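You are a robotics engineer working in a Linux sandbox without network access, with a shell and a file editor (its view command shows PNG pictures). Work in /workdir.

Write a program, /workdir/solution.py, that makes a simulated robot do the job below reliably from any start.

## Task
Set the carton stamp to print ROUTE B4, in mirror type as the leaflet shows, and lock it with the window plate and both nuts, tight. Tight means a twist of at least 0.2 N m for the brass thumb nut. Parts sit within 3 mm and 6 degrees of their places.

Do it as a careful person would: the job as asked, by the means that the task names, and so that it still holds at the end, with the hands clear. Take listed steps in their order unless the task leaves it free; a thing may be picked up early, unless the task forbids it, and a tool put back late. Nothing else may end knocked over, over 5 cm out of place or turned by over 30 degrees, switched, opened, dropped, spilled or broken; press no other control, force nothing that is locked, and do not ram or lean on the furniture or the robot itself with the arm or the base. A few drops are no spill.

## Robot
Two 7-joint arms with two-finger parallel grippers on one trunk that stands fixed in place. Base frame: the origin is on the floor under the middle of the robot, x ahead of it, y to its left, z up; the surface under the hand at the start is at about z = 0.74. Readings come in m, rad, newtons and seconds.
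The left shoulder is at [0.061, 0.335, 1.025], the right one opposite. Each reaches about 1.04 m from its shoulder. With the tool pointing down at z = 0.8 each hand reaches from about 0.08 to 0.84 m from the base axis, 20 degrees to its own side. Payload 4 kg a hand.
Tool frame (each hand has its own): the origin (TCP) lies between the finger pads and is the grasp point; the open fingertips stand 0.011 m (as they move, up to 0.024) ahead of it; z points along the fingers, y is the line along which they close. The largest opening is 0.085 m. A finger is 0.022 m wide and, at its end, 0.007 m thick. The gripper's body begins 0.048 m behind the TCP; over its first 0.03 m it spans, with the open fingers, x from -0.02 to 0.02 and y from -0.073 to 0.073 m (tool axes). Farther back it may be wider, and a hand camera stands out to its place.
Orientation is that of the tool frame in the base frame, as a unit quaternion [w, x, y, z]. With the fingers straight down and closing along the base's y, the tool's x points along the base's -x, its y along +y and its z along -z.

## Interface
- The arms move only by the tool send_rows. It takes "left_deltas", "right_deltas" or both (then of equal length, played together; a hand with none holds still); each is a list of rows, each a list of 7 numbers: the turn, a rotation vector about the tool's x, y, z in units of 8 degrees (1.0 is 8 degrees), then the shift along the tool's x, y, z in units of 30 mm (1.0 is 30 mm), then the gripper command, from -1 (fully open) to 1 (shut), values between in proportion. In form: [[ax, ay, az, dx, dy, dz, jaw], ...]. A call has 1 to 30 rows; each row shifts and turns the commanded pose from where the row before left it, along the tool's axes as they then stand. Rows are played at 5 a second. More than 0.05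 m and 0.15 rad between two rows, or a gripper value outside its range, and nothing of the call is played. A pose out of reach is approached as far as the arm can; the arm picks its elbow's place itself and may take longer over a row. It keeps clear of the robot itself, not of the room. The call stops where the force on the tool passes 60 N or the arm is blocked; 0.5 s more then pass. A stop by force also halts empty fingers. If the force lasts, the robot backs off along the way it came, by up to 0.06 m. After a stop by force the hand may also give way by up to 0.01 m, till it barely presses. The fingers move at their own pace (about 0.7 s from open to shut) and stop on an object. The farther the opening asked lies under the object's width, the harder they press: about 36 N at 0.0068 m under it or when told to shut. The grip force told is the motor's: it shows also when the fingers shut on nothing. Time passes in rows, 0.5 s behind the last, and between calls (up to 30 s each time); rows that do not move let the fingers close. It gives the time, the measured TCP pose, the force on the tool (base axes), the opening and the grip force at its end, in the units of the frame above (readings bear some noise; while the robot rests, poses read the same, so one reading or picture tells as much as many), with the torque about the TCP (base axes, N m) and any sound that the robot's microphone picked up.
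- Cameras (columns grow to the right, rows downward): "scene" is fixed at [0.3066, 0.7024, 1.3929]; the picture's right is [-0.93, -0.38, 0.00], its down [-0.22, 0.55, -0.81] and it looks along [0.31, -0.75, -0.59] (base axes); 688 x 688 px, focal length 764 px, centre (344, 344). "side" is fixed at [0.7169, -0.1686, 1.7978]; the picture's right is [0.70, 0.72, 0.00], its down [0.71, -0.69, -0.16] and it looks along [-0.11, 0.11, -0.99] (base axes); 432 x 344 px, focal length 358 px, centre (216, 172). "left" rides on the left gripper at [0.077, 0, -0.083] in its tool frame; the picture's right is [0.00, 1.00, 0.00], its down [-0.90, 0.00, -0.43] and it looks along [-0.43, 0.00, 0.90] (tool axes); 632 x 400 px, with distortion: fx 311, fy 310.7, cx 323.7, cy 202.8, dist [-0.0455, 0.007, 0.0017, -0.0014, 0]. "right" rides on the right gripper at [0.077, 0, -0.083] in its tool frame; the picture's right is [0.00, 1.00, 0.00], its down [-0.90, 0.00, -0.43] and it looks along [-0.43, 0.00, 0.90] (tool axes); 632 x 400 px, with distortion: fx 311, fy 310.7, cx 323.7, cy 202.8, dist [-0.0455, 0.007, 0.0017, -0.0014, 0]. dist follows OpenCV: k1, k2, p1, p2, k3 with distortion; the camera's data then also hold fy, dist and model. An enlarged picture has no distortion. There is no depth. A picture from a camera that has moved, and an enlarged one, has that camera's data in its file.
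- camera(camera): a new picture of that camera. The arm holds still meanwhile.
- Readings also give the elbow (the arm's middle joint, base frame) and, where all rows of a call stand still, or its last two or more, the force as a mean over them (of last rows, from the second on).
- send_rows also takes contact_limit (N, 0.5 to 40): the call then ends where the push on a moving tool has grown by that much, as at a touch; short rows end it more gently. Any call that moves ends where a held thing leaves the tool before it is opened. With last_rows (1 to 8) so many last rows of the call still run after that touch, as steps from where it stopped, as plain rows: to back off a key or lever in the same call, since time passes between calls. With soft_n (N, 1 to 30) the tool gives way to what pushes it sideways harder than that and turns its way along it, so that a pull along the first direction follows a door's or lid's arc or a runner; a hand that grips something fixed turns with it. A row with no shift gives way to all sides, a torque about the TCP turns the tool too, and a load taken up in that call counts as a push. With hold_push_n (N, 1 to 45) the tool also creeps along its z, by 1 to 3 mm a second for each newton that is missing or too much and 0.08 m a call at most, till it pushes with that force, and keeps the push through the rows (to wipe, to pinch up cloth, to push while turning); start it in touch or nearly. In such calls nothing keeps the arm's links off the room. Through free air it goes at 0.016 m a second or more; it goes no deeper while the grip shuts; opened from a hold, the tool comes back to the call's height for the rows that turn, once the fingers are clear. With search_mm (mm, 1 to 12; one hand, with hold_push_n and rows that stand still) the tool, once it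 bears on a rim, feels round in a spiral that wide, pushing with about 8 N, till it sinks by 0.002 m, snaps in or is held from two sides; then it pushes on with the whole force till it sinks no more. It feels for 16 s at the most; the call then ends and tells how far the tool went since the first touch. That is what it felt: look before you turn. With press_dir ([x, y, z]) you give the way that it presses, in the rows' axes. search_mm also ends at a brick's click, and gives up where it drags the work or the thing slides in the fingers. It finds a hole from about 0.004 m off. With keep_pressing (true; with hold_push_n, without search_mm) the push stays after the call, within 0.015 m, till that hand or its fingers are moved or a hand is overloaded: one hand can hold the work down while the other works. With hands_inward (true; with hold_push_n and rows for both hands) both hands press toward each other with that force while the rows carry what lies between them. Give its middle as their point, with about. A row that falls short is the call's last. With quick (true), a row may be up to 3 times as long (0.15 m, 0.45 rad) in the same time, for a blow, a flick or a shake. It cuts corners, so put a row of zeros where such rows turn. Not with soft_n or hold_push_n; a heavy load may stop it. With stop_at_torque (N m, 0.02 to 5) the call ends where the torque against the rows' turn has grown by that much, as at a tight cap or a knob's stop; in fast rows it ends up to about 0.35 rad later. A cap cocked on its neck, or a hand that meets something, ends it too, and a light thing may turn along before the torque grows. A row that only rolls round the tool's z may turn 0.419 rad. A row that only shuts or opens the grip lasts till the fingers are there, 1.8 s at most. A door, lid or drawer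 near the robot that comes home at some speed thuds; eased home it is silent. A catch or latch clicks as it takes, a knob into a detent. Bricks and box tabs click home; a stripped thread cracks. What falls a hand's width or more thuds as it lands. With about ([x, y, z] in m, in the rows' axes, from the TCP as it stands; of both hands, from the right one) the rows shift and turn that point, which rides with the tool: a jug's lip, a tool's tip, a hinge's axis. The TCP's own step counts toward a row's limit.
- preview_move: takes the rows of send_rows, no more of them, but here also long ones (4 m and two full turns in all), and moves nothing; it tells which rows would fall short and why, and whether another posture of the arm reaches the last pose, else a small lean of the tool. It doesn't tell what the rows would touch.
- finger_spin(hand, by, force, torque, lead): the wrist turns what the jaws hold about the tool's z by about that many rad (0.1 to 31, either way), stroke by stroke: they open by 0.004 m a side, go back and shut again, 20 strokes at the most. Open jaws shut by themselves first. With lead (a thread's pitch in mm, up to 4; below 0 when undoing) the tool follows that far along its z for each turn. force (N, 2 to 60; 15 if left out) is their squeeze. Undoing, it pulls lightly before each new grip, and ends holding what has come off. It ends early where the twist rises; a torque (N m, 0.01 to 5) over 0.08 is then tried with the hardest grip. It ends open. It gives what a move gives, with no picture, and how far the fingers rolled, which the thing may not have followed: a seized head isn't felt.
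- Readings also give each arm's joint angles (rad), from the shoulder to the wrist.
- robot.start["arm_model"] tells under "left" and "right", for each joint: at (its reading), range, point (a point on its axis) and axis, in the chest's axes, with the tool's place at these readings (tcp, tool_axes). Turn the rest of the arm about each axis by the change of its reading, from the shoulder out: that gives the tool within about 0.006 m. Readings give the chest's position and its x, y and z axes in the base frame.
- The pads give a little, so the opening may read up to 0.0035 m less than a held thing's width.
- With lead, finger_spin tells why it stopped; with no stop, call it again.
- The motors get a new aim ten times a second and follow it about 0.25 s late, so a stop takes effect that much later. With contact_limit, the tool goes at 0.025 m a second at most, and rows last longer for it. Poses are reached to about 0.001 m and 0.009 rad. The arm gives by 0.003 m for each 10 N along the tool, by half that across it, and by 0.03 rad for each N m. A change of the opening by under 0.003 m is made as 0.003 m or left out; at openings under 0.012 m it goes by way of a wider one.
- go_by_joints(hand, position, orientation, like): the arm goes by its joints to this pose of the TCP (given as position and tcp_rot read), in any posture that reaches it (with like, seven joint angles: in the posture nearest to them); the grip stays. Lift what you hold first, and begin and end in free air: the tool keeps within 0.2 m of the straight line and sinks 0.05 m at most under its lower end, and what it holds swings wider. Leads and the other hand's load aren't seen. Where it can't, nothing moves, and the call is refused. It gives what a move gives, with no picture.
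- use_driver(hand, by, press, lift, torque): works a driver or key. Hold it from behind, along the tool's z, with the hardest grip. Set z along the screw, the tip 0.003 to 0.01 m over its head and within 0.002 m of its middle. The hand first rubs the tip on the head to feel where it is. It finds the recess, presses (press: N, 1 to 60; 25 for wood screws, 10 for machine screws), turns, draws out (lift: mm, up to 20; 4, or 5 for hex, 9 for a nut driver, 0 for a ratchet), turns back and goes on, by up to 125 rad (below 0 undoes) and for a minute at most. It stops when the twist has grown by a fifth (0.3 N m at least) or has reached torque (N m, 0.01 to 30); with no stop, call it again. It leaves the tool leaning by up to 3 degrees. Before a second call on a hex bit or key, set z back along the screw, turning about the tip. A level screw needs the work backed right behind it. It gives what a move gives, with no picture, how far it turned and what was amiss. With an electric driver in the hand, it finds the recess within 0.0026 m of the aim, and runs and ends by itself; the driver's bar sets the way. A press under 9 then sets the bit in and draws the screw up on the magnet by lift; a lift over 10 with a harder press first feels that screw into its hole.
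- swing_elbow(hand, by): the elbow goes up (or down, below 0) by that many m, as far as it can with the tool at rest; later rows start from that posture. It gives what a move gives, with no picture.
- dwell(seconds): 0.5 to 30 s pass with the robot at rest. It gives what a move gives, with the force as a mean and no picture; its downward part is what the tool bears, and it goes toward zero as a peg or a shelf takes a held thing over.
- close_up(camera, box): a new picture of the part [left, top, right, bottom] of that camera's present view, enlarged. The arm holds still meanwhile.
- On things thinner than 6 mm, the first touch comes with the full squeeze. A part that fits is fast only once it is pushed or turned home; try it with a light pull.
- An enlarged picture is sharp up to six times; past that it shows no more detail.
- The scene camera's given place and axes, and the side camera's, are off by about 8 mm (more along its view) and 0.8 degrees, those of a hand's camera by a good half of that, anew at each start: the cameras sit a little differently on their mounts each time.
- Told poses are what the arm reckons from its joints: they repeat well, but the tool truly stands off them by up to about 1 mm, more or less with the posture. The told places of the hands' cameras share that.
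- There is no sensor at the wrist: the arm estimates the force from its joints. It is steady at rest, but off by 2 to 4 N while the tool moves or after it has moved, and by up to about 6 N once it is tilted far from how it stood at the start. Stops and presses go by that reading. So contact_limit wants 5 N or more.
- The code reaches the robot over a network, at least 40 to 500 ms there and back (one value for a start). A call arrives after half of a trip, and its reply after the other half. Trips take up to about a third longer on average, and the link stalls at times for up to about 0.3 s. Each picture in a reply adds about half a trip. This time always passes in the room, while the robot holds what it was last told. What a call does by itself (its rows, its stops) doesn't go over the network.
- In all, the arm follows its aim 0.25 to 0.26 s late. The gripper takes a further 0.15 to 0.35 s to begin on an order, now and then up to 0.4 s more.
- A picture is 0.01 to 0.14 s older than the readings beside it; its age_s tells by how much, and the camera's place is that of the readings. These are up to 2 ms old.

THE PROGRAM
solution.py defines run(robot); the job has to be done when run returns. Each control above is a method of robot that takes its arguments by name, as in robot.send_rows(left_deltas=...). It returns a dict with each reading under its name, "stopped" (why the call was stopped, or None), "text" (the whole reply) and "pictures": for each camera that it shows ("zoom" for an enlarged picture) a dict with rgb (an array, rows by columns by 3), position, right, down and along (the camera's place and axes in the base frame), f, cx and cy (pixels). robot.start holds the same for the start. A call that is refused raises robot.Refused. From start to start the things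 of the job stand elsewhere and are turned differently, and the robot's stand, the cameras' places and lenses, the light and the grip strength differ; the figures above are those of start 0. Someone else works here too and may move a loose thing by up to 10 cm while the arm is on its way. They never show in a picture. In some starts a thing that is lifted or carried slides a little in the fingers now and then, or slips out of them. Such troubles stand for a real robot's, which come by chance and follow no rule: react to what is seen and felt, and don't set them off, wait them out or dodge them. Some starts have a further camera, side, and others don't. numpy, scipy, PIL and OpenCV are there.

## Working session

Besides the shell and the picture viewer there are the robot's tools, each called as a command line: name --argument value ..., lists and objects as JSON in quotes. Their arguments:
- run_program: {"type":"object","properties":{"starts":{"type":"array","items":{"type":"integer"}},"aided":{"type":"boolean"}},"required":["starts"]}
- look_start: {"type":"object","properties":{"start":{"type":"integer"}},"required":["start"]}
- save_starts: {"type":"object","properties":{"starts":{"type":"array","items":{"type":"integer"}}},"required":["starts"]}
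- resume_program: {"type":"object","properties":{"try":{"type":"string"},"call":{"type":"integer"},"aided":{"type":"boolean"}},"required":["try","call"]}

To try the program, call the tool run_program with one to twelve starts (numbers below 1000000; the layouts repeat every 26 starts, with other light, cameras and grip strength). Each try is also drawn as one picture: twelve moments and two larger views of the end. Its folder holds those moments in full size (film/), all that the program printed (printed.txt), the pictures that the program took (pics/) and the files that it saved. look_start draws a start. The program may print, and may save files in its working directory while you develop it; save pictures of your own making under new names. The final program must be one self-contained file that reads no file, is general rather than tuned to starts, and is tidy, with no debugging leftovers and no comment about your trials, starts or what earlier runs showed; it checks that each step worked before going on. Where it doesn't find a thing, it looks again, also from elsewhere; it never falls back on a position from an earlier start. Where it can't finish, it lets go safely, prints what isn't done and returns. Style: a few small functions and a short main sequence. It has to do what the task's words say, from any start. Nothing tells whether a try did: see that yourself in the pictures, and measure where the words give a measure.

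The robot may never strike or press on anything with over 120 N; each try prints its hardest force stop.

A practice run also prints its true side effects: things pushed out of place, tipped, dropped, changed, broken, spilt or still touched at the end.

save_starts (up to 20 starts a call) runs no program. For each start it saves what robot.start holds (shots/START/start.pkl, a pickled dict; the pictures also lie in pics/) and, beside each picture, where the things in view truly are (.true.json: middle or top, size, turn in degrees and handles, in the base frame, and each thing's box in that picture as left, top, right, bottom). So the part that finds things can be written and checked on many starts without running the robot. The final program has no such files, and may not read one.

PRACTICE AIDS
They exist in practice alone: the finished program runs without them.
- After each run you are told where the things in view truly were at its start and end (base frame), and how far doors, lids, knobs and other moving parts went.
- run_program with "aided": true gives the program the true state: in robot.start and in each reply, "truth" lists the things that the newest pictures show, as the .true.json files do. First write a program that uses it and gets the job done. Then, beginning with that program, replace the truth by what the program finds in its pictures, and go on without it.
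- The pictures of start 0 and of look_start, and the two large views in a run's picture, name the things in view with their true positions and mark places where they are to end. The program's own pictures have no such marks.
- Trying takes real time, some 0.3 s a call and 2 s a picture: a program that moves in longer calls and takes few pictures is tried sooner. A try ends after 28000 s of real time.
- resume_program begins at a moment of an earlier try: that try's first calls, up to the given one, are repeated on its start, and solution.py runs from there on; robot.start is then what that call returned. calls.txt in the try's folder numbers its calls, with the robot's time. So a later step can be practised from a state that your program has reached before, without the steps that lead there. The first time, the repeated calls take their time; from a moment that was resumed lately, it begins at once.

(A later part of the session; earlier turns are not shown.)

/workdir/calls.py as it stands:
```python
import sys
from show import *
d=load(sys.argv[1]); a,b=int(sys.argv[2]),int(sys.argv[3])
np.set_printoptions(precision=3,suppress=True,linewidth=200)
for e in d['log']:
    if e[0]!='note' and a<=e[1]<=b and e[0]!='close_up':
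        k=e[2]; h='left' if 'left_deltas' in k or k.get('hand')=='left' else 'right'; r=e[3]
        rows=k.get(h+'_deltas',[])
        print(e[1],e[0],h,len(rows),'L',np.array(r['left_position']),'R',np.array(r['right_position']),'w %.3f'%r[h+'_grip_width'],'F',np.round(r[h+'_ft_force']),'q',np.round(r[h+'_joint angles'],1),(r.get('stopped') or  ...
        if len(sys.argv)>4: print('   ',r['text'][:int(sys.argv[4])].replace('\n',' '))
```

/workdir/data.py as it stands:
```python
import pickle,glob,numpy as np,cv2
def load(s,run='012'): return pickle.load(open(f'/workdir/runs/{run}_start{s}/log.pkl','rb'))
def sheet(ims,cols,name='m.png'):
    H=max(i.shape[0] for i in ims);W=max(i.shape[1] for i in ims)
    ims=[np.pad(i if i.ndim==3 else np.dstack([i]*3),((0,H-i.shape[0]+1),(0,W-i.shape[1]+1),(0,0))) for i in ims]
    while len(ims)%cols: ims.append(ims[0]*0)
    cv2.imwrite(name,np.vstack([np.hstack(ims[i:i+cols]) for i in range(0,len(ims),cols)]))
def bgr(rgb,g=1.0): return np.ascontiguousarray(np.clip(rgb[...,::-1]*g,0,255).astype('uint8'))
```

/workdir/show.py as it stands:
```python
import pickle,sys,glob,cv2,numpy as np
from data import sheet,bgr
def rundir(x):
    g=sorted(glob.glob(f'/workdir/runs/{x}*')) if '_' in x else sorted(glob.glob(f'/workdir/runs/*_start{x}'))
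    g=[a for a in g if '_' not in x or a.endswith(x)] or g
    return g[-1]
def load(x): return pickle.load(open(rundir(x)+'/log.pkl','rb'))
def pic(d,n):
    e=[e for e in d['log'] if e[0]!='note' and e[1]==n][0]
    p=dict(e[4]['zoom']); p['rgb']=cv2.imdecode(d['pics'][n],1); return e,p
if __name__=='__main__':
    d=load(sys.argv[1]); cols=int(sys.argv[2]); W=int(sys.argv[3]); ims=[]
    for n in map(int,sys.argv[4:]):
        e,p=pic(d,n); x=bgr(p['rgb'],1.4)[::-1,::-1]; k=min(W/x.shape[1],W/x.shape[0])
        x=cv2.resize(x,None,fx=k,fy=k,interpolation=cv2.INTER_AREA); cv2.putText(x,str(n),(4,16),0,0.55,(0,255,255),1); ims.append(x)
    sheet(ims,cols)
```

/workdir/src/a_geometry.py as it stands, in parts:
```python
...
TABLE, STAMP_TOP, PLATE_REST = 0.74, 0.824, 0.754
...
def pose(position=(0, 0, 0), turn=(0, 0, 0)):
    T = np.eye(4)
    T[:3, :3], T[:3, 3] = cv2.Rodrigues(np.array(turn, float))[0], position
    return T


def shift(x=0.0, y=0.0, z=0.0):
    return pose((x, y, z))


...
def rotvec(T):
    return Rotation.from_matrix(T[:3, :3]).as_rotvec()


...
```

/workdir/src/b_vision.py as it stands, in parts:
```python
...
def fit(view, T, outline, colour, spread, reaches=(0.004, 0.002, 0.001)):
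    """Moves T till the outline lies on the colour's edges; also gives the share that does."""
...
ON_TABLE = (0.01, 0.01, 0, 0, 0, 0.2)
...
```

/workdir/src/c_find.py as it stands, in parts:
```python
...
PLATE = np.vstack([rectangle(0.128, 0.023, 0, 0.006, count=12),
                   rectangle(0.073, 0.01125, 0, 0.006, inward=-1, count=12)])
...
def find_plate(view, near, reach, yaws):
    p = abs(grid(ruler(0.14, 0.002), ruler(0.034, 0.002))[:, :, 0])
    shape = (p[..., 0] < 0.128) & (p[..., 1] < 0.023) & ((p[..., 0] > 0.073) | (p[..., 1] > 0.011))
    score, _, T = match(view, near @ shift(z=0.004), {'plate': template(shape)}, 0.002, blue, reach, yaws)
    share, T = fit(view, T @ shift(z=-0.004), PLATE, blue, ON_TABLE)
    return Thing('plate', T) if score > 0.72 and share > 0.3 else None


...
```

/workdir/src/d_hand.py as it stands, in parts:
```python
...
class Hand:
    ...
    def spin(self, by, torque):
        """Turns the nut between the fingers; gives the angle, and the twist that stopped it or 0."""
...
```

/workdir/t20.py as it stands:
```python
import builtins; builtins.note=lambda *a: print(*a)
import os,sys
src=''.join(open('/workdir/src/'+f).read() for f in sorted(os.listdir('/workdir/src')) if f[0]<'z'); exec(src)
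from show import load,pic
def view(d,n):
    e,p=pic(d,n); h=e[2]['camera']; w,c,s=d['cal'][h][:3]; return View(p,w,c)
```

```bash
cd /workdir; for s in 15 17; do echo == $s; grep -n -v -E "seen|' set |follow" runs/019_start$s/dev.txt | sed -n '/plan plate/,$p' | cut -d: -f2- | cut -c1-150 | head -150; done
```

```text
== 15
#285 t585 plan plate left True 3.506 0.046 13.57 0 [0.794 0.022 0.757]
#293 t599 gripped plate 0.046 [ 0.3  0.1 -0.1]
#295 t603 INJECTED plate
#295 t603 LOST plate [0.79  0.023 0.93 ]
#299 t610 strays plate ([ 0.73  -0.058  0.748] [0.73  0.102 0.748])
#307 t634 stray plate 1 [0.729 0.021 0.743] 0
#307 t634 fallen plate 1.467 [0.729 0.021 0.743] 0
#307 t634 plan plate left False 22.47 0.012 24.31 0 [0.729 0.021 0.743]
#313 t655 no longer fits True
#313 t655 FAILED no hand can get at plate
#317 t669 strays plate ([0.73  0.102 0.748] [ 0.73  -0.056  0.748])
#323 t686 stray plate 0.9879 [0.73  0.021 0.745] 1.836
#323 t686 fallen plate 1.43 [0.73  0.02  0.743] 0
#323 t686 plan plate left False 28.62 0.012 24.31 0 [0.73  0.02  0.743]
#328 t707 no longer fits True
#328 t707 FAILED no hand can get at plate
#332 t720 strays plate ([0.73  0.102 0.748] [ 0.73  -0.056  0.748])
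#338 t737 stray plate 0.978 [0.729 0.02  0.747] 1.7
#338 t737 fallen plate 1.421 [0.73  0.02  0.743] 8.538e-07
#338 t737 FAILED no hand can get at plate
#340 t751 strays plate ([0.73  0.102 0.748] [ 0.73  -0.056  0.748])
#346 t768 stray plate 0.989 [0.73  0.02  0.747] 1.653
#346 t768 fallen plate 1.447 [0.73  0.023 0.743] 0
#346 t768 FAILED no hand can get at plate
== 17
#247 t477 plan plate left True 7.83 0.046 21.8 0 [0.846 0.07  0.757]
#255 t492 gripped plate 0.046 [0.7 0.5 0.6]
#258 t498 INJECTED plate
#258 t498 LOST plate [0.71  0.077 0.93 ]
#262 t505 strays plate ([ 0.714 -0.032  0.825] [0.716 0.158 0.825])
#271 t531 stray plate 0.3041 [0.713 0.067 0.83 ] 12.06
#271 t531 fallen plate 1.613 [0.713 0.067 0.83 ] 12.06
#271 t531 plan plate left False 20.05 0.046 12.5 0 [0.713 0.067 0.83 ]
#279 t568 gripped plate 0.0464 [0.8 0.3 0.2]
#283 t578 touch [0. 0.] [0.8 0.7 2.7] 6.5
#288 t590 strays plate ([ 0.46  -0.092  0.748])
#296 t610 stray plate 0.9952 [ 0.46  -0.016  0.744] 178.2
#296 t610 fallen plate 1.362 [ 0.46  -0.015  0.743] 0
#296 t610 plan plate left True 2.077 0.046 0 0 [ 0.46  -0.015  0.743]
#304 t635 gripped plate 0.046 [ 0.292 -0.924  0.719]
#308 t645 touch [0. 0.] [ 0.3  0.2 19.8] 6.5
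#310 t648 touch [-1.  0.] [ 0.1  0.3 19.7] 6.5
#312 t652 touch [ 0. -1.] [-0.1 -0.5 19.9] 6.5
#314 t656 touch [0. 1.] [ 0.2  0.2 19.9] 6.5
#316 t659 touch [1. 0.] [ 0.   0.  19.9] 6.5
#318 t663 touch [-1. -1.] [-0.3 -0.3 19.7] 6.5
#320 t666 touch [-1.  1.] [-0.8 -0.1 19.8] 6.5
#322 t670 touch [ 1. -1.] [ 0.9  0.1 19.8] 6.5
#324 t674 touch [1. 1.] [ 0.  -0.3 19.6] 6.5
#326 t678 touch [-2.  0.] [-0.8 -0.3 13.7] 6.5
#328 t681 touch [ 0. -2.] [ 0.5  0.  19.6] 6.5
#330 t685 touch [0. 2.] [-0.7  0.6 19.4] 6.5
#332 t688 touch [2. 0.] [ 0.3 -0.3 19.4] 6.5
#334 t692 touch [-2. -1.] [-0.1 -0.3 13.3] 6.5
#336 t696 touch [-2.  1.] [ 0.1  0.7 12.7] 6.5
#338 t700 touch [ 2. -1.] [ 0.  -0.5 19. ] 6.5
#340 t704 touch [2. 1.] [ 0.6 -0.1 19. ] 6.5
#342 t707 touch [-1. -2.] [ 0.   0.7 22.4] 6.5
#344 t711 touch [-1.  2.] [-0.6 -0.1 18.6] 6.5
#346 t714 touch [ 1. -2.] [ 0.3 -0.3 18.7] 6.5
#348 t718 touch [1. 2.] [-0.4  0.4 18.9] 6.5
#348 t718 FAILED plate does not go into its place
#352 t728 touch [0. 0.] [-0.5 -0.  -1.7] 6.5
#357 t740 strays plate ([ 0.46  -0.092  0.748])
#365 t760 stray plate 1 [ 0.46  -0.016  0.743] 8.538e-07
#365 t760 fallen plate 1.373 [ 0.46  -0.016  0.743] 8.538e-07
#365 t760 plan plate left True 2.63 0.046 8 0 [ 0.46  -0.016  0.743]
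#373 t785 gripped plate 0.046 [0.1 0.3 0.6]
#377 t795 touch [0. 0.] [-0.3 -0.1  0.2] 6.5
#384 t808 height -0.2
#384 t808 plan nut right True 3.712 0.0255 0 0 [ 0.617 -0.14   0.746]
#394 t828 gripped nut 0.0243 [ 0.5 -0.5 -0.2]
#397 t833 INJECTED nut
#397 t833 LOST nut [ 0.714 -0.042  0.93 ]
#398 t835 plan nut right True 3.712 0.0255 0 0 [0.592 0.052 0.746]
#407 t850 gripped nut 0.0239 [-0.3  0.3 -0.7]
#411 t858 touch [0. 0.] [ 0.   0.3 -1.1] 6.5
#412 t918 spin 12.5 12.39 0 0.0359 64.21
#418 t986 spin 12.5 12.5 0 0.038 62.7
#424 t1060 spin 12.5 12.5 0 0.0359 61.39
#430 t1103 spin 12.5 4.276 0.06 0.0365 59.55
#436 t1137 spin -5.5 -5.498 0 0.038 61.13
#444 t1149 strays nut ()
#444 t1149 plan nut right False 8.725 0.0255 8 0 [ 0.695 -0.103  0.746]
#453 t1168 gripped nut 0.0256 [-0.1 -1.   0.5]
#457 t1180 touch [0. 0.] [-0.2 -0.  -0.2] 6.5
#459 t1184 plan nut left True 0.001744 0.0255 0 0 [ 0.52  -0.02   0.746]
#469 t1204 gripped nut 0.0256 [-0.2 -0.3 -0.5]
#473 t1214 touch [0. 0.] [-0.1 -0.4 -7.8] 6.5
#474 t1274 spin 12.5 12.5 0 0.038 58.82
#478 t1338 spin 12.5 12.5 0 0.0359 62.49
#482 t1401 spin 12.5 12.5 0 0.0359 58.07
#486 t1464 spin 12.5 12.5 0 0.0359 58.03
#490 t1527 spin 12.5 12.5 0 0.0359 59.2
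#494 t1590 spin 12.5 12.5 0 0.0359 58.82
#498 t1652 spin 12.5 12.5 0 0.0359 57.19
#502 t1665 STOP finger_spin it has come off its thread and is still held
#502 t1665 spin -12.5 -3.491 0 0.0239 64.16
#503 t1665 FAILED a nut does not run down its stud
#508 t1680 touch [0. 0.] [ 0.1 -0.1  0.3] 6.5
#516 t1695 strays nut ()
#516 t1695 plan nut left True 0.003471 0.0255 0 0 [ 0.519 -0.02   0.746]
#526 t1717 gripped nut 0.0256 [0.  0.1 0.1]
#530 t1726 touch [0. 0.] [ 0.7 -0.4 -7.5] 6.5
#531 t1786 spin 12.5 12.5 0 0.0384 59.65
#535 t1804 STOP finger_spin the grip shut on nothing
#535 t1804 spin 12.5 0.017 0 0 69.36
#536 t1804 LOST nut [0.716 0.182 0.869]
#541 t1813 strays nut ([0.715 0.182 0.843])
#548 t1837 stray nut 0 [0.715 0.184 0.839] 128.6
#548 t1837 fallen nut 1.163 [0.715 0.184 0.839] 51.45
#548 t1837 plan nut left False 10.49 0.0255 16.06 0 [0.715 0.184 0.839]
#555 t1862 gripped nut 0 [1.1 0.8 4. ]
#560 t1873 strays nut ([0.714 0.182 0.842])
#567 t1896 stray nut 0 [0.715 0.183 0.839] 39.38
#567 t1896 fallen nut 1.181 [0.715 0.183 0.839] 39.38
#567 t1896 plan nut left False 10.09 0.0255 8.187 0 [0.715 0.183 0.839]
#575 t1929 gripped nut 0.0239 [ 0.4  0.1 -0.6]
#579 t1942 touch [0. 0.] [-0.4  0.9  6.4] 6.5
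#587 t1954 strays nut ([ 0.516 -0.022  0.748])
#595 t1976 stray nut 0.9885 [ 0.518 -0.023  0.746] 1.469
#595 t1976 fallen nut 1.383 [ 0.519 -0.022  0.746] 8.538e-07
#595 t1976 plan nut left True 0.01351 0.0255 8.538e-07 0 [ 0.519 -0.022  0.746]
#604 t1997 gripped nut 0.0253 [-0.5 -0.2  0.6]
#608 t2007 touch [0. 0.] [ 0.1  0.1 -8. ] 6.5
#609 t2067 spin 12.5 12.5 0 0.038 60.29
#613 t2130 spin 12.5 12.5 0 0.0359 62.17
#617 t2192 spin 12.5 12.5 0 0.0359 60.07
#621 t2255 spin 12.5 12.5 0 0.0359 58.76
#625 t2318 spin 12.5 12.5 0 0.0359 62.28
#629 t2380 spin 12.5 12.5 0 0.0359 60.27
#633 t2442 spin 12.5 12.5 0 0.0359 59.48
#637 t2455 STOP finger_spin it has come off its thread and is still held
#637 t2455 spin -12.5 -3.491 0 0.0239 64.69
#638 t2455 FAILED a nut does not run down its stud
#642 t2468 touch [0. 0.] [-0.  -0.6 -0.4] 6.5
#648 t2481 strays nut ([ 0.516 -0.022  0.748])
#656 t2502 stray nut 0.993 [ 0.517 -0.022  0.746] 1.688
#656 t2502 fallen nut 1.384 [ 0.517 -0.022  0.746] 0
#656 t2502 plan nut left True 0.07741 0.0255 0 0 [ 0.517 -0.022  0.746]
#665 t2527 gripped nut 0.0256 [-0.5  0.3 -0.7]
#669 t2537 touch [0. 0.] [ 0.3  0.2 -7.4] 6.5
#670 t2596 spin 12.5 12.5 0 0.0384 58.71
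#674 t2665 spin 12.5 12.5 0 0.0384 63.41
#678 t2729 spin 12.5 12.5 0 0.0384 60.4
#682 t2792 spin 12.5 12.5 0 0.0388 58.21
#686 t2854 spin 12.5 12.5 0 0.0388 59.7
#690 t2917 spin 12.5 12.5 0 0.0384 59.38
#694 t2980 spin 12.5 12.5 0 0.038 59.1
#698 t2994 STOP finger_spin it has come off its thread and is still held
#698 t2994 spin -12.5 -3.84 0 0.0239 66.4
#699 t2994 FAILED a nut does not run down its stud
#704 t3011 touch [0. 0.] [-0.  -0.2  2.6] 6.5
#710 t3023 strays nut ()
#710 t3023 plan nut left True 0.1697 0.0255 0 0 [ 0.517 -0.023  0.746]
#720 t3046 gripped nut 0.0239 [0.7 0.6 0.4]
#724 t3056 touch [0. 0.] [ 0.8 -0.5 -7.7] 6.5
#725 t3117 spin 12.5 12.5 0 0.0359 59.61
#729 t3123 STOP finger_spin the grip shut on nothing
#729 t3123 spin 12.5 0 0 0 69.08
#730 t3123 LOST nut [0.715 0.182 0.869]
```

```bash
cd /workdir; python - <<'E'
from show import *
d=load('019_start17')
print([e[1] for e in d['log'] if e[0]=='close_up' and 385<e[1]<480])
E
sed -n 1,3p runs/019_start17/printed.txt; grep -n -E "follow" runs/019_start17/dev.txt | head -20; python calls.py 019_start17 473 478 900 | cut -c1-1000
```

```text
[389, 390, 402, 403, 413, 419, 425, 431, 437, 442, 443, 444, 448, 449, 464, 465, 475, 479]
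Stopped: a nut does not run down its stud. Not done: tightening the nuts, tidying up.
114:#413 t918 follow 1 36.17
116:#419 t986 follow 1 34.5
118:#425 t1060 follow 1 31.12
120:#431 t1103 follow 0.7222 31.03
122:#437 t1137 follow 1 31.39
133:#475 t1274 follow 0.4167 33.1
135:#479 t1338 follow 0.625 30.36
137:#483 t1401 follow 0.5694 28.72
139:#487 t1464 follow 0.6667 30.43
141:#491 t1527 follow 0.6389 30.58
143:#495 t1590 follow 0.5694 29.43
145:#499 t1652 follow 0.5694 30.92
148:#503 t1665 follow 0.4167 34.86
157:#532 t1786 follow 0.125 38.61
160:#536 t1804 follow 0.125 36
181:#610 t2067 follow 0.5833 33.9
183:#614 t2130 follow 0.4167 31.36
185:#618 t2192 follow 0.6667 30.55
187:#622 t2255 follow 0.5694 33.67
189:#626 t2318 follow 0.5 30.69
473 send_rows left 9 L [0.715 0.182 0.859] R [ 0.421 -0.39   0.98 ] w 0.026 F [-0. -1.  1.] q [ 0.1  1.1 -0.3  0.7  0.2  1.4  0.5] stopped in row 9 (left hand): the force on the tool changed 
    t: 1214.0 left_position: [0.715, 0.1818, 0.8589] left_tcp_rot: [0.0, 0.924, -0.382, 0.001] left_ft_force: [-0.5, -0.6, 0.9] left_torque: [0.16, -0.1, 0.06] left_grip_width: 0.0256 left_grasp_force: 41.6 left_joint angles: [0.136, 1.063, -0.278, 0.735, 0.246, 1.363, 0.461] left_elbow: [0.424, 0.286, 1.2311] right_position: [0.4208, -0.3901, 0.9802] right_tcp_rot: [0.001, 0.706, 0.708, -0.001] right_ft_force: [0.7, 1.0, -1.0] right_torque: [-0.13, 0.47, 0.01] right_grip_width: 0.0344 right_grasp_force: 0.1 right_joint angles: [-0.017, 0.208, 0.18, 1.852, -0.04, 1.086, 1.789] right_elbow: [0.147, -0.3369, 1.4361] left joints allow a turn about the tool's z of: [2.793, -3.84] chest position: [-0.0002, 0.0001, 1.0247] chest axes: [[1.0, 0.0, 0.0], [0.0, 1.0, 0.0], [0.0, 0.0, 1.0]] stopped in row 9 (left hand): the force on the tool changed by as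 much as was asked; the commanded pose now lies 
474 finger_spin left 0 L [0.715 0.183 0.859] R [ 0.421 -0.39   0.98 ] w 0.038 F [-3. -1.  0.] q [ 0.2  1.1 -0.1  0.7  0.1  1.4  0.4] 
    t: 1273.5 left_position: [0.7147, 0.1827, 0.8589] left_tcp_rot: [-0.001, 0.936, -0.352, 0.0] left_ft_force: [-2.6, -1.4, 0.2] left_mean force: [-2.6, -1.39, 0.24] left_torque: [0.22, -0.33, 0.0] left_grip_width: 0.038 left_grasp_force: 0.1 left_joint angles: [0.182, 1.051, -0.124, 0.738, 0.113, 1.356, 0.45] left_elbow: [0.4199, 0.27, 1.234] right_position: [0.4208, -0.3901, 0.9802] right_tcp_rot: [0.001, 0.706, 0.708, -0.001] right_ft_force: [0.7, 0.8, -0.7] right_mean force: [0.75, 0.83, -0.8] right_torque: [-0.07, 0.46, 0.05] right_grip_width: 0.0344 right_grasp_force: 0.2 right_joint angles: [-0.019, 0.208, 0.18, 1.852, -0.04, 1.086, 1.789] right_elbow: [0.147, -0.3369, 1.4361] chest position: [-0.0002, 0.0001, 1.0247] chest axes: [[1.0, 0.0, 0.0], [0.0, 1.0, 0.0], [0.0, 0.0, 1.0]] fingers rolled: 12.497 strokes: 6
476 send_rows left 3 L [0.715 0.183 0.859] R [ 0.421 -0.39   0.98 ] w 0.038 F [-3. -1.  0.] q [ 0.2  1.1 -0.1  0.7  0.1  1.4  0.4] 
    t: 1275.2 left_position: [0.7147, 0.1826, 0.8589] left_tcp_rot: [-0.001, 0.936, -0.352, 0.0] left_ft_force: [-2.6, -1.3, 0.2] left_mean force: [-2.58, -1.38, 0.25] left_torque: [0.2, -0.37, 0.03] left_grip_width: 0.038 left_grasp_force: 0.1 left_joint angles: [0.182, 1.051, -0.124, 0.738, 0.113, 1.356, 0.45] left_elbow: [0.4199, 0.27, 1.234] right_position: [0.4208, -0.3901, 0.9802] right_tcp_rot: [0.001, 0.706, 0.708, -0.001] right_ft_force: [0.8, 0.7, -0.7] right_mean force: [0.76, 0.83, -0.8] right_torque: [-0.05, 0.46, 0.05] right_grip_width: 0.0344 right_grasp_force: 0.0 right_joint angles: [-0.019, 0.208, 0.18, 1.852, -0.04, 1.086, 1.789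] right_elbow: [0.147, -0.3369, 1.4361] left joints allow a turn about the tool's z of: [2.793, -3.84] chest position: [-0.0002, 0.0001, 1.0247] chest axes: [[1.0, 0.0, 0.0], [0.0, 1.0, 0.0], [0.0, 0.0, 1.0]]
477 send_rows left 2 L [0.715 0.181 0.862] R [ 0.421 -0.39   0.98 ] w 0.038 F [-3. -0. -0.] q [ 0.2  1.1 -0.1  0.7  0.1  1.4  0.5] 
    t: 1276.3 left_position: [0.7151, 0.1814, 0.8618] left_tcp_rot: [-0.002, 0.924, -0.383, 0.001] left_ft_force: [-2.6, -0.4, -0.2] left_torque: [0.06, -0.39, -0.07] left_grip_width: 0.038 left_grasp_force: 0.0 left_joint angles: [0.18, 1.051, -0.136, 0.731, 0.124, 1.365, 0.513] left_elbow: [0.42, 0.2701, 1.2349] right_position: [0.4208, -0.3901, 0.9802] right_tcp_rot: [0.001, 0.706, 0.708, -0.001] right_ft_force: [0.8, 0.8, -0.8] right_torque: [-0.07, 0.47, 0.05] right_grip_width: 0.0344 right_grasp_force: 0.1 right_joint angles: [-0.019, 0.208, 0.18, 1.852, -0.04, 1.086, 1.789] right_elbow: [0.147, -0.3369, 1.4361] left joints allow a turn about the tool's z of: [2.793, -3.84] chest position: [-0.0002, 0.0001, 1.0247] chest axes: [[1.0, 0.0, 0.0], [0.0, 1.0, 0.0], [0.0, 0.0, 1.0]]
478 finger_spin left 0 L [0.715 0.182 0.863] R [ 0.421 -0.39   0.98 ] w 0.036 F [-2. -2. -0.] q [ 0.2  1.1 -0.1  0.7  0.1  1.4  0.5] 
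    t: 1337.5 left_position: [0.7147, 0.1825, 0.8626] left_tcp_rot: [-0.003, 0.934, -0.357, -0.002] left_ft_force: [-1.9, -1.5, -0.4] left_mean force: [-1.87, -1.49, -0.33] left_torque: [0.19, -0.39, 0.06] left_grip_width: 0.0359 left_grasp_force: 0.0 left_joint angles: [0.194, 1.051, -0.089, 0.723, 0.084, 1.374, 0.473] left_elbow: [0.419, 0.2649, 1.2342] right_position: [0.4208, -0.39, 0.9802] right_tcp_rot: [0.001, 0.706, 0.708, -0.001] right_ft_force: [0.1, 0.5, -0.8] right_mean force: [0.07, 0.56, -0.8] right_torque: [-0.08, 0.24, 0.03] right_grip_width: 0.0344 right_grasp_force: 0.0 right_joint angles: [-0.019, 0.208, 0.178, 1.852, -0.04, 1.086, 1.787] right_elbow: [0.147, -0.3369, 1.4361] chest position: [-0.0002, 0.0001, 1.0247] chest axes: [[1.0, 0.0, 0.0], [0.0, 1.0, 0.0], [0.0, 0.0, 1.0]] fingers rolled: 12.497 strokes: 6
```

```bash
cd /workdir; python show.py 019_start17 4 330 390 403 413 431 449 465 475 479
```

```text
(no output)
```

View /workdir/m.png

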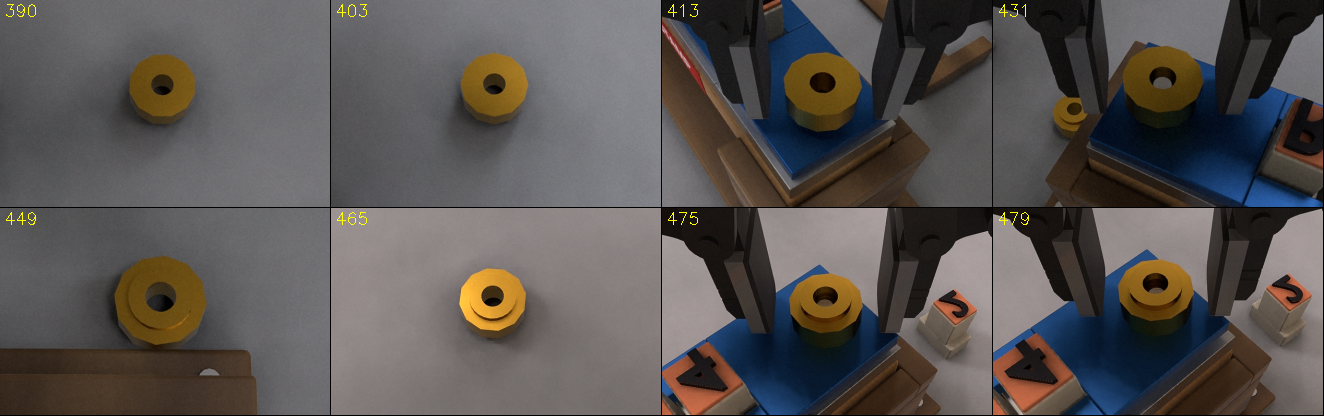

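```bash
cd /workdir; for s in 10 14; do echo == $s; grep -v -E " seen | set |follow| stray |gripped| label |touch \[0. 0.\]" runs/019_start$s/dev.txt | cut -c1-130 | head -170; done
```

```text
== 10
#53 t97 plan R left True 0.9159 0.02 0 0 [0.671 0.305 0.758]
#80 t148 plan O right False 10.87 0.018 0 0 [ 0.727 -0.08   0.758]
#95 t182 plan O left True 0.9037 0.02 6 0 [ 0.44  -0.06   0.758]
#113 t219 plan U right True 2.929 0.02 12 0 [ 0.572 -0.071  0.758]
#126 t249 INJECTED U
#126 t249 LOST U [ 0.63  -0.026  0.93 ]
#132 t255 strays U ([0.44  0.136 0.748] [0.426 0.064 0.748] [0.496 0.094 0.748] [0.556 0.066 0.748] [ 0.546 -0.076  0.748])
#139 t275 fallen block 1.585 [ 0.542 -0.076  0.749] 90
#139 t275 plan block left False 12.42 0.02 8.538e-07 90 [ 0.542 -0.076  0.749]
#155 t323 strays U ([ 0.428 -0.242  0.748] [ 0.426 -0.214  0.748] [ 0.486 -0.1    0.748] [ 0.56  -0.016  0.748] [ 0.462 -0.092  0.
#162 t341 fallen block 1.559 [0.422 0.06  0.749] 90
#162 t341 plan block left False 12.47 0.02 0 90 [0.422 0.06  0.749]
#178 t388 strays U ([ 0.43  -0.244  0.748] [ 0.462 -0.222  0.748] [ 0.576 -0.018  0.748] [ 0.476 -0.098  0.748] [ 0.482 -0.058  0.
#185 t406 fallen block 1.586 [0.422 0.061 0.749] 90
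#185 t406 plan block left False 13.31 0.02 36 0 [0.422 0.061 0.749]
#203 t467 strays U ([0.422 0.274 0.748] [0.464 0.244 0.748] [0.43  0.244 0.748] [0.446 0.128 0.748] [0.502 0.11  0.748] [0.522 0.0
#211 t488 fallen block 1.333 [ 0.439 -0.061  0.758] 0
#211 t488 plan U left True 0.9937 0.02 6 0 [ 0.439 -0.061  0.758]
#229 t532 plan T left False 8.021 0.018 6 0 [0.738 0.032 0.758]
#244 t566 plan T left True 0.9091 0.02 6 0 [ 0.44  -0.06   0.758]
#261 t599 plan E right True 4.337 0.02 12 0 [ 0.624 -0.363  0.758]
#279 t637 plan B right True 2.125 0.02 6 0 [0.532 0.045 0.758]
#296 t674 plan 4 left True 2.822 0.02 0 0 [ 0.49  -0.138  0.758]
#314 t716 plan plate left True 3.65 0.046 13.57 0 [0.795 0.018 0.757]
#324 t735 INJECTED plate
#324 t735 LOST plate [0.791 0.023 0.93 ]
#328 t743 strays plate ([ 0.792 -0.061  0.757] [0.788 0.101 0.757])
#334 t761 fallen plate 1.492 [0.79  0.021 0.752] 6.719
#334 t761 plan plate left False 20.11 0.046 48.02 0 [0.79  0.021 0.752]
#350 t807 strays plate ([0.442 0.08  0.748] [0.444 0.23  0.748])
#357 t826 fallen plate 1.531 [0.439 0.159 0.743] 0
#357 t826 plan plate left True 2.051 0.046 0 0 [0.439 0.159 0.743]
#377 t882 height -0.04524
#377 t882 plan nut right True 0.0002454 0.0255 0 0 [ 0.522 -0.015  0.746]
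#388 t901 INJECTED nut
#388 t901 LOST nut [ 0.521 -0.012  0.931]
#389 t903 plan nut right True 0.0002512 0.0255 0 0 [0.532 0.152 0.746]
#404 t988 spin 12.5 12.5 0 0.0359 62.4
#410 t1059 spin 12.5 12.5 0 0.0359 63.57
#416 t1130 spin 12.5 12.5 0 0.0359 61.08
#422 t1176 spin 12.5 4.328 0.06 0.0363 59.66
#428 t1210 spin -5.5 -5.498 0 0.0378 61.37
#435 t1222 strays nut ()
#438 t1225 strays nut ()
#443 t1236 strays nut ([0.42  0.044 0.748])
#450 t1255 fallen nut 1.255 [0.423 0.046 0.753] 72.44
#450 t1255 plan nut left False 10.23 0.0255 42.09 0 [0.423 0.046 0.753]
#463 t1295 strays nut ([0.42  0.036 0.748])
#470 t1314 fallen nut 1.186 [0.417 0.035 0.754] 72.06
#470 t1314 plan nut right False 11.27 0.0255 40.08 0 [0.417 0.035 0.754]
#484 t1357 strays nut ([0.424 0.034 0.748])
#491 t1375 fallen nut 1.23 [0.428 0.036 0.753] 90
#491 t1375 plan nut left False 16.02 0.0255 0 90 [0.428 0.036 0.753]
#508 t1418 strays nut ([0.51  0.022 0.748])
#515 t1437 fallen nut 1.218 [0.513 0.02  0.753] 73.99
#515 t1437 plan nut left False 10.5 0.0255 48 0 [0.513 0.02  0.753]
#531 t1481 strays nut ()
#534 t1485 strays nut ([0.52  0.014 0.748])
#540 t1502 fallen nut 1.186 [0.521 0.016 0.753] 79.82
#540 t1502 plan nut right False 11.24 0.0255 49.78 0 [0.521 0.016 0.753]
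#553 t1547 strays nut ()
#556 t1549 strays nut ([0.53  0.01  0.748])
#562 t1567 fallen nut 1.243 [0.532 0.014 0.753] 73.63
#562 t1567 plan nut left False 11.24 0.0255 41.52 0 [0.532 0.014 0.753]
#575 t1609 strays nut ()
#578 t1611 strays nut ([0.52  0.004 0.748])
#584 t1629 fallen nut 1.243 [0.522 0.006 0.753] 77.74
#584 t1629 plan nut left False 10.77 0.0255 49.05 0 [0.522 0.006 0.753]
#598 t1673 strays nut ()
#601 t1675 strays nut ([0.53  0.006 0.748])
#607 t1693 fallen nut 1.265 [0.531 0.01  0.753] 90
#607 t1693 plan nut left False 16.02 0.0255 8.538e-07 90 [0.531 0.01  0.753]
#624 t1736 strays nut ([0.51  0.022 0.748])
#631 t1754 fallen nut 1.197 [0.513 0.02  0.753] 74.02
#631 t1754 plan nut right False 10.7 0.0255 42.34 0 [0.513 0.02  0.753]
#646 t1800 strays nut ()
#649 t1803 strays nut ([0.522 0.016 0.748])
#655 t1821 fallen nut 1.222 [0.524 0.018 0.753] 90
#655 t1821 plan nut right False 16.03 0.0255 0 90 [0.524 0.018 0.753]
#673 t1868 strays nut ([ 0.512 -0.018  0.748])
#680 t1888 fallen nut 1.207 [ 0.514 -0.02   0.753] 73.72
#680 t1888 plan nut left False 9.971 0.0255 48 0 [ 0.514 -0.02   0.753]
#694 t1931 strays nut ([ 0.518 -0.016  0.748])
#702 t1953 fallen nut 1.229 [ 0.52  -0.019  0.753] 73.32
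#702 t1953 plan nut left False 10.69 0.0255 41.03 0 [ 0.52  -0.019  0.753]
#715 t1990 strays nut ([ 0.53  -0.018  0.748])
#723 t2012 fallen nut 1.229 [ 0.533 -0.019  0.753] 90
#723 t2012 plan nut left False 16.02 0.0255 0 90 [ 0.533 -0.019  0.753]
#740 t2054 strays nut ([0.508 0.022 0.748])
#747 t2073 fallen nut 1.191 [0.511 0.02  0.753] 73.8
#747 t2073 plan nut left False 11.14 0.0255 41.92 0 [0.511 0.02  0.753]
#760 t2106 strays nut ([0.522 0.022 0.748])
#767 t2126 fallen nut 1.304 [0.524 0.022 0.753] 74.43
#767 t2126 plan nut right False 10.51 0.0255 40.01 0 [0.524 0.022 0.753]
#786 t2183 strays nut ()
#786 t2183 plan nut left True 0.0004317 0.0255 0 0 [ 0.519 -0.021  0.746]
#801 t2274 spin 12.5 12.04 0 0.0359 63.16
#807 t2346 spin 12.5 12.04 0 0.0382 63.87
#813 t2417 spin 12.5 12.04 0 0.0382 61.97
#819 t2444 spin 12.5 0.873 0.06 0.0371 60.39
#825 t2470 spin 12.5 1.85 0.35 0.0378 60.77
#832 t2499 spin 12.5 0.593 0.35 0.0378 60.03
#839 t2523 spin 12.5 0.017 0.35 0.0371 61.46
#846 t2534 height -2.034
#853 t2552 height -0.3943
#857 t2557 strays 7 ([0.426 0.288 0.748] [0.458 0.258 0.748] [0.46  0.226 0.748] [0.462 0.15  0.748] [0.424 0.124 0.748] [0.488 0.
#862 t2570 strays 2 ([ 0.426 -0.24   0.748] [ 0.426 -0.078  0.748] [ 0.454 -0.084  0.748] [ 0.492 -0.096  0.748] [ 0.424 -0.034  0
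#864 t2570 strays A ([ 0.426 -0.238  0.748] [ 0.452 -0.204  0.748] [ 0.428 -0.052  0.748] [ 0.492 -0.098  0.748] [ 0.488 -0.05   0
== 14
#55 t81 plan R left True 1.379 0.02 12 0 [0.68  0.261 0.758]
#80 t128 plan O left True 1.207 0.02 6 0 [ 0.476 -0.044  0.758]
#99 t166 plan U left True 5.172 0.02 0 0 [0.739 0.123 0.758]
#112 t186 INJECTED U
#112 t186 LOST U [0.708 0.05  0.93 ]
#117 t192 strays U ([ 0.486 -0.13   0.748] [ 0.502 -0.108  0.748] [ 0.572 -0.064  0.748] [0.744 0.01  0.748])
#123 t208 fallen block 1.599 [0.749 0.015 0.749] 90
#123 t208 plan block right False 19.49 0.03 12 90 [0.749 0.015 0.749]
#142 t266 strays U ([0.456 0.122 0.748] [0.488 0.102 0.748] [0.436 0.088 0.748] [0.49  0.068 0.748] [0.452 0.062 0.748] [ 0.464 -0
#149 t284 fallen block 1.587 [ 0.463 -0.054  0.749] 90
#149 t284 plan block left False 12.39 0.02 42 1.207e-06 [ 0.463 -0.054  0.749]
#167 t340 strays U ([0.446 0.06  0.748])
#167 t340 plan U left True 1.714 0.02 6 0 [ 0.481 -0.061  0.758]
#185 t379 plan T right True 1.302 0.02 0 0 [ 0.56  -0.118  0.758]
#205 t414 plan E left True 1.215 0.02 12 0 [ 0.601 -0.087  0.758]
#224 t448 plan B left True 1.006 0.02 6 0 [0.565 0.231 0.758]
#241 t482 plan 4 right True 2.196 0.02 0 0 [ 0.473 -0.161  0.758]
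#259 t516 plan plate right True 3.747 0.046 13.57 0 [ 0.795 -0.029  0.757]
#270 t538 INJECTED plate
#270 t538 LOST plate [ 0.66  -0.033  0.93 ]
#276 t546 strays plate ([ 0.756 -0.1    0.748] [0.736 0.052 0.748])
#282 t561 fallen plate 1.534 [ 0.747 -0.025  0.752] 4.77
#282 t561 plan plate left False 16.53 0.012 24.02 1.207e-06 [ 0.747 -0.025  0.752]
#300 t610 strays plate ([ 0.542 -0.082  0.748] [ 0.54  -0.23   0.748])
#308 t631 fallen plate 1.447 [ 0.54  -0.156  0.743] 0
#308 t631 plan plate left True 2.049 0.046 0 0 [ 0.54  -0.156  0.743]
#329 t677 height -0.3507
#329 t677 plan nut right True 5.417e-06 0.0255 0 0 [0.477 0.051 0.746]
#341 t698 INJECTED nut
#341 t698 LOST nut [0.477 0.049 0.893]
#343 t701 plan nut right True 6.515e-05 0.0255 0 0 [0.559 0.163 0.746]
#358 t785 spin 12.5 12.5 0 0.0364 62.89
#364 t857 spin 12.5 12.5 0 0.0364 61.29
#370 t927 spin 12.5 12.5 0 0.0364 58.58
#376 t970 spin 12.5 4.451 0.06 0.0364 57.86
#382 t1004 spin -5.5 -5.498 0 0.0387 60.75
#383 t1004 plan nut left True 2.421e-05 0.0255 0 0 [0.478 0.048 0.746]
#399 t1042 spin 12.5 0.157 0.06 0.0372 65.45
#405 t1111 spin 12.5 12.5 0 0.0385 67.56
#409 t1173 spin 12.5 12.39 0 0.0372 65.74
#415 t1248 spin 12.5 11.43 0.06 0.0387 59.83
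#421 t1272 spin 12.5 2.478 0.35 0.0393 61.01
#428 t1319 spin 12.5 3.543 0.35 0.0385 58.98
#435 t1365 spin 12.5 2.985 0.35 0.0369 62.03
#442 t1375 height -0.9033
#448 t1389 height -0.4573
#453 t1398 strays 2 ([ 0.44  -0.202  0.748] [ 0.444 -0.16   0.748] [ 0.44  -0.134  0.748] [ 0.472 -0.152  0.748] [ 0.438 -0.106  0
#456 t1398 strays A ([ 0.446 -0.262  0.748] [ 0.444 -0.182  0.748] [ 0.442 -0.138  0.748] [ 0.482 -0.114  0.748] [ 0.56  -0.074  0
#462 t1410 strays 7 ([0.436 0.24  0.748] [0.45  0.152 0.748] [0.446 0.13  0.748] [0.482 0.086 0.748] [0.468 0.06  0.748] [ 0.432 -
```

```bash
cd /workdir; python - <<'E'
from show import *
d=load('019_start10')
print([e[1] for e in d['log'] if e[0]=='close_up' and 440<e[1]<545])
E
sed -n '/^#450/,/^#531/p' runs/019_start10/dev.txt | cut -c1-130; python calls.py 019_start10 450 463 | cut -c1-200
```

```text
[442, 443, 446, 448, 450, 462, 463, 466, 468, 470, 483, 484, 487, 489, 491, 507, 508, 511, 513, 515, 529, 530, 531, 533, 534, 536, 538, 540]
#450 t1255 stray nut 0.8677 [0.423 0.046 0.753] 107.6
#450 t1255 fallen nut 1.255 [0.423 0.046 0.753] 72.44
#450 t1255 plan nut left False 10.23 0.0255 42.09 0 [0.423 0.046 0.753]
#457 t1282 gripped nut 0 [0.6 1.3 0.8]
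#463 t1295 strays nut ([0.42  0.036 0.748])
#470 t1314 stray nut 0.6737 [0.417 0.035 0.754] 107.9
#470 t1314 fallen nut 1.186 [0.417 0.035 0.754] 72.06
#470 t1314 plan nut right False 11.27 0.0255 40.08 0 [0.417 0.035 0.754]
#478 t1344 gripped nut 0 [ 0.  -0.1  1.4]
#484 t1357 strays nut ([0.424 0.034 0.748])
#491 t1375 stray nut 0.9987 [0.428 0.035 0.752] 89.6
#491 t1375 fallen nut 1.23 [0.428 0.036 0.753] 90
#491 t1375 plan nut left False 16.02 0.0255 0 90 [0.428 0.036 0.753]
#498 t1399 gripped nut 0.0242 [ 0.2  0.6 -0.8]
#502 t1409 touch [0. 0.] [-0.1 -0.1  0. ] 6.5
#508 t1418 strays nut ([0.51  0.022 0.748])
#515 t1437 stray nut 0.6734 [0.513 0.02  0.753] 73.99
#515 t1437 fallen nut 1.218 [0.513 0.02  0.753] 73.99
#515 t1437 plan nut left False 10.5 0.0255 48 0 [0.513 0.02  0.753]
#523 t1467 gripped nut 0 [0.8 0.8 1.7]
#531 t1481 strays nut ()
451 send_rows left 3 L [0.465 0.122 0.931] R [ 0.42  -0.391  0.981] w 0.039 F [ 2. -0. -0.] q [ 0.3  0.5 -0.2  1.7  0.1  1.  -1.6] 
452 send_rows left 30 L [0.436 0.058 0.931] R [ 0.42  -0.391  0.981] w 0.039 F [ 1.  1. -1.] q [-0.2  0.8 -1.1  1.5  0.5  1.2  1.1] 
453 send_rows left 4 L [0.437 0.058 0.885] R [ 0.42  -0.391  0.981] w 0.039 F [ 1.  1. -0.] q [-0.1  0.9 -1.1  1.6  0.5  1.1  1. ] 
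454 send_rows left 5 L [0.436 0.058 0.884] R [ 0.42  -0.391  0.981] w 0.039 F [ 1.  1. -1.] q [-0.3  1.2 -1.2  1.4  0.3  1.3  1.3] 
455 send_rows left 5 L [0.436 0.058 0.814] R [ 0.42  -0.391  0.981] w 0.039 F [ 0. -1.  0.] q [-0.3  1.3 -1.1  1.5  0.4  1.2  1.3] 
456 send_rows left 14 L [0.435 0.058 0.775] R [ 0.42  -0.391  0.981] w 0.039 F [ 0.  0. -0.] q [-0.3  1.3 -1.1  1.5  0.4  1.1  1.3] 
457 send_rows left 3 L [0.437 0.059 0.776] R [ 0.42  -0.391  0.981] w 0.000 F [1. 2. 2.] q [-0.3  1.3 -1.1  1.5  0.4  1.1  1.3] 
458 send_rows left 3 L [0.436 0.059 0.775] R [ 0.42  -0.391  0.981] w 0.008 F [ 0.  0. -1.] q [-0.3  1.3 -1.1  1.5  0.4  1.1  1.3] 
459 send_rows left 9 L [0.436 0.058 0.93 ] R [ 0.42  -0.391  0.981] w 0.008 F [ 1.  1. -1.] q [-0.3  1.1 -1.2  1.4  0.3  1.3  1.2] 
460 send_rows left 3 L [0.436 0.058 0.93 ] R [ 0.42  -0.391  0.981] w 0.085 F [ 1.  1. -1.] q [-0.3  1.1 -1.2  1.4  0.3  1.3  1.2] 
461 send_rows left 28 L [0.671 0.171 1.061] R [ 0.42  -0.391  0.981] w 0.085 F [1. 1. 0.] q [ 0.1  0.5 -0.5  1.3  0.5  1.  -0.6] 
```

```bash
cd /workdir; python show.py 019_start10 5 270 446 448 450 466 468 487 489 491 511 443
```

```text
(no output)
```

View /workdir/m.png

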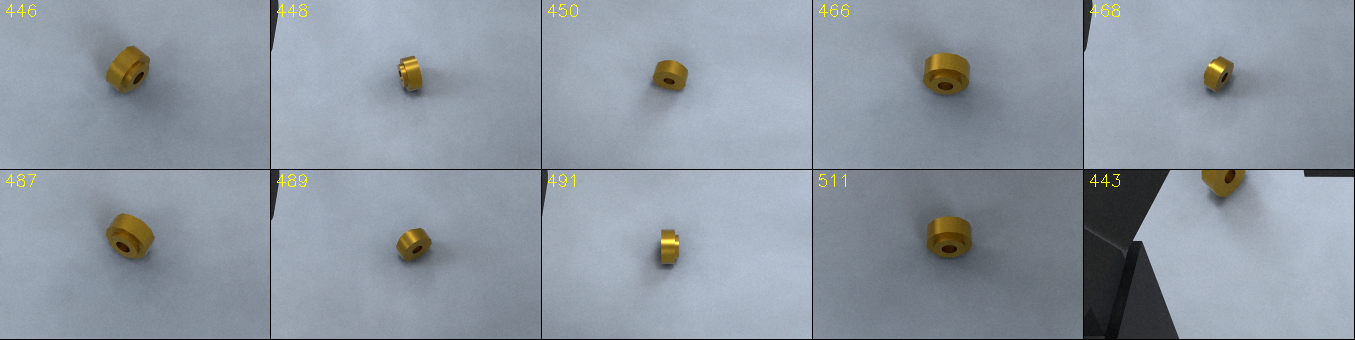

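```bash
cd /workdir; sed -n '/^#296/,/^#308/p;/^#365/,/^#377/p' runs/019_start17/dev.txt | cut -c1-130; python - <<'E'
from t20 import *
d=load('019_start17')
ns=[e[1] for e in d['log'] if e[0]=='close_up' and (288<e[1]<305 or 365<e[1]<373)]; print(ns)
for n in ns:
    v=view(d,n); p=find_plate(v,shift(0.46,-0.016,TABLE)@spin('z',-90),0.02,range(-10,11,2))
    if p: print(n,p.pose[:3,3].round(4),np.degrees(rotvec(p.pose)).round(2), fit(v,p.pose,PLATE,blue,ON_TABLE)[0])
for e in d['log']:
    if e[0]!='note' and e[1] in ns:
        for t in e[3].get('truth',[]):
            if 'plate' in t['name']: print(e[1],t)
E
python calls.py 019_start17 297 308 | cut -c1-200; python calls.py 019_start17 369 377 | cut -c1-200
```

```text
#296 t610 stray plate 0.9952 [ 0.46  -0.016  0.744] 178.2
#296 t610 fallen plate 1.362 [ 0.46  -0.015  0.743] 0
#296 t610 plan plate left True 2.077 0.046 0 0 [ 0.46  -0.015  0.743]
#300 t626 seen plate (0.002192 0.7744)
#304 t635 gripped plate 0.046 [ 0.292 -0.924  0.719]
#308 t645 touch [0. 0.] [ 0.3  0.2 19.8] 6.5
#365 t760 stray plate 1 [ 0.46  -0.016  0.743] 8.538e-07
#365 t760 fallen plate 1.373 [ 0.46  -0.016  0.743] 8.538e-07
#365 t760 plan plate left True 2.63 0.046 8 0 [ 0.46  -0.016  0.743]
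#369 t776 seen plate (0.001399 0.5957)
#373 t785 gripped plate 0.046 [0.1 0.3 0.6]
#377 t795 touch [0. 0.] [-0.3 -0.1  0.2] 6.5
[292, 294, 296, 300, 369]
292 [ 0.4613 -0.0174  0.74  ] [ -0.    -0.   -90.58] 0.375
294 [ 0.4589 -0.0168  0.74  ] [ -0.    -0.   -91.21] 0.4270833333333333
296 [ 0.4596 -0.0165  0.74  ] [ -0.    -0.   -90.72] 0.6458333333333334
300 [ 0.4599 -0.0173  0.74  ] [ -0.    -0.   -90.56] 0.6145833333333334
369 [ 0.4594 -0.0174  0.74  ] [ -0.    -0.   -90.47] 0.71875
292 {'name': 'window plate', 'centre': [0.459, -0.017, 0.743], 'size': [0.256, 0.046, 0.006], 'yaw': -91.0, 'tilt': 0, 'foot_top_z': [0.74, 0.746]}
294 {'name': 'window plate', 'centre': [0.459, -0.017, 0.743], 'size': [0.256, 0.046, 0.006], 'yaw': -91.0, 'tilt': 0, 'foot_top_z': [0.74, 0.746]}
296 {'name': 'window plate', 'centre': [0.459, -0.017, 0.743], 'size': [0.256, 0.046, 0.006], 'yaw': -91.0, 'tilt': 0, 'foot_top_z': [0.74, 0.746]}
300 {'name': 'window plate', 'centre': [0.459, -0.017, 0.743], 'size': [0.256, 0.046, 0.006], 'yaw': -91.0, 'tilt': 0, 'foot_top_z': [0.74, 0.746]}
369 {'name': 'window plate', 'centre': [0.459, -0.017, 0.743], 'size': [0.256, 0.046, 0.006], 'yaw': -90.0, 'tilt': 0, 'foot_top_z': [0.74, 0.746]}
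297 send_rows left 3 L [ 0.459 -0.002  1.041] R [ 0.42  -0.389  0.98 ] w 0.059 F [-3. -1. -2.] q [ 0.9  0.5  0.4  1.2 -0.2  1.5 -2.1] 
298 send_rows left 28 L [ 0.459 -0.015  0.929] R [ 0.42  -0.389  0.98 ] w 0.059 F [-2. -1.  0.] q [ 0.5  0.6 -0.4  1.4  0.2  1.2  0.7] 
299 send_rows left 4 L [ 0.46  -0.016  0.872] R [ 0.42  -0.389  0.98 ] w 0.059 F [-0. -1.  0.] q [ 0.5  0.7 -0.3  1.4  0.3  1.   0.7] 
301 send_rows left 2 L [ 0.46  -0.014  0.873] R [ 0.42  -0.389  0.98 ] w 0.059 F [-1. -2. -1.] q [ 0.5  0.7 -0.3  1.5  0.3  1.   0.7] 
302 send_rows left 5 L [ 0.46  -0.013  0.802] R [ 0.42  -0.389  0.98 ] w 0.059 F [-0.  0.  1.] q [ 0.5  0.8 -0.3  1.5  0.3  0.9  0.6] 
303 send_rows left 14 L [ 0.459 -0.014  0.763] R [ 0.42  -0.389  0.98 ] w 0.059 F [-3. -0. -0.] q [ 0.5  0.9 -0.3  1.5  0.3  0.8  0.6] 
304 send_rows left 3 L [ 0.459 -0.014  0.764] R [ 0.42  -0.389  0.98 ] w 0.046 F [-3. -0.  0.] q [ 0.5  0.9 -0.3  1.5  0.3  0.8  0.6] 
305 send_rows left 10 L [ 0.459 -0.013  0.931] R [ 0.42  -0.389  0.98 ] w 0.046 F [-3. -0. -2.] q [ 0.5  0.6 -0.4  1.4  0.2  1.2  0.7] 
306 send_rows left 9 L [0.715 0.07  0.93 ] R [ 0.42  -0.389  0.98 ] w 0.046 F [-3.  0. -2.] q [ 0.3  1.2 -0.3  0.3  0.3  1.7  1.1] 
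307 send_rows left 4 L [0.715 0.07  0.886] R [ 0.42  -0.389  0.98 ] w 0.046 F [-2.  0. -0.] q [ 0.3  1.2 -0.3  0.3  0.3  1.6  1.1] 
308 send_rows left 17 L [0.715 0.07  0.87 ] R [ 0.42  -0.389  0.98 ] w 0.046 F [-3.  0.  1.] q [ 0.3  1.2 -0.3  0.4  0.3  1.6  1.1] stopped in row 10 (left hand): the force on the tool changed
370 send_rows left 2 L [ 0.458 -0.029  0.875] R [ 0.42 -0.39  0.98] w 0.059 F [-2. -0. -1.] q [ 0.4  0.7 -0.5  1.5  0.3  0.9  0.7] 
371 send_rows left 5 L [ 0.458 -0.029  0.805] R [ 0.42 -0.39  0.98] w 0.059 F [-3. -1.  0.] q [ 0.4  0.8 -0.5  1.6  0.3  0.7  0.6] 
372 send_rows left 14 L [ 0.459 -0.029  0.765] R [ 0.42 -0.39  0.98] w 0.059 F [-3. -1. -2.] q [ 0.4  0.9 -0.4  1.6  0.4  0.6  0.6] 
373 send_rows left 3 L [ 0.459 -0.029  0.765] R [ 0.42 -0.39  0.98] w 0.046 F [-3. -1. -2.] q [ 0.4  0.9 -0.4  1.6  0.4  0.6  0.6] 
374 send_rows left 10 L [ 0.458 -0.03   0.932] R [ 0.42 -0.39  0.98] w 0.046 F [-1. -1. -3.] q [ 0.3  0.6 -0.5  1.4  0.2  1.   0.7] 
375 send_rows left 9 L [0.714 0.058 0.931] R [ 0.42 -0.39  0.98] w 0.046 F [-2.  0. -3.] q [ 0.3  1.2 -0.5  0.3  0.3  1.6  1.1] 
376 send_rows left 4 L [0.715 0.059 0.888] R [ 0.42 -0.39  0.98] w 0.046 F [-2. -1. -1.] q [ 0.2  1.2 -0.5  0.5  0.3  1.5  1.1] 
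377 send_rows left 17 L [0.715 0.059 0.851] R [ 0.42 -0.39  0.98] w 0.046 F [-2.  0.  2.] q [ 0.2  1.2 -0.5  0.6  0.3  1.4  1.1] stopped in row 16 (left hand): the force on the tool changed
```

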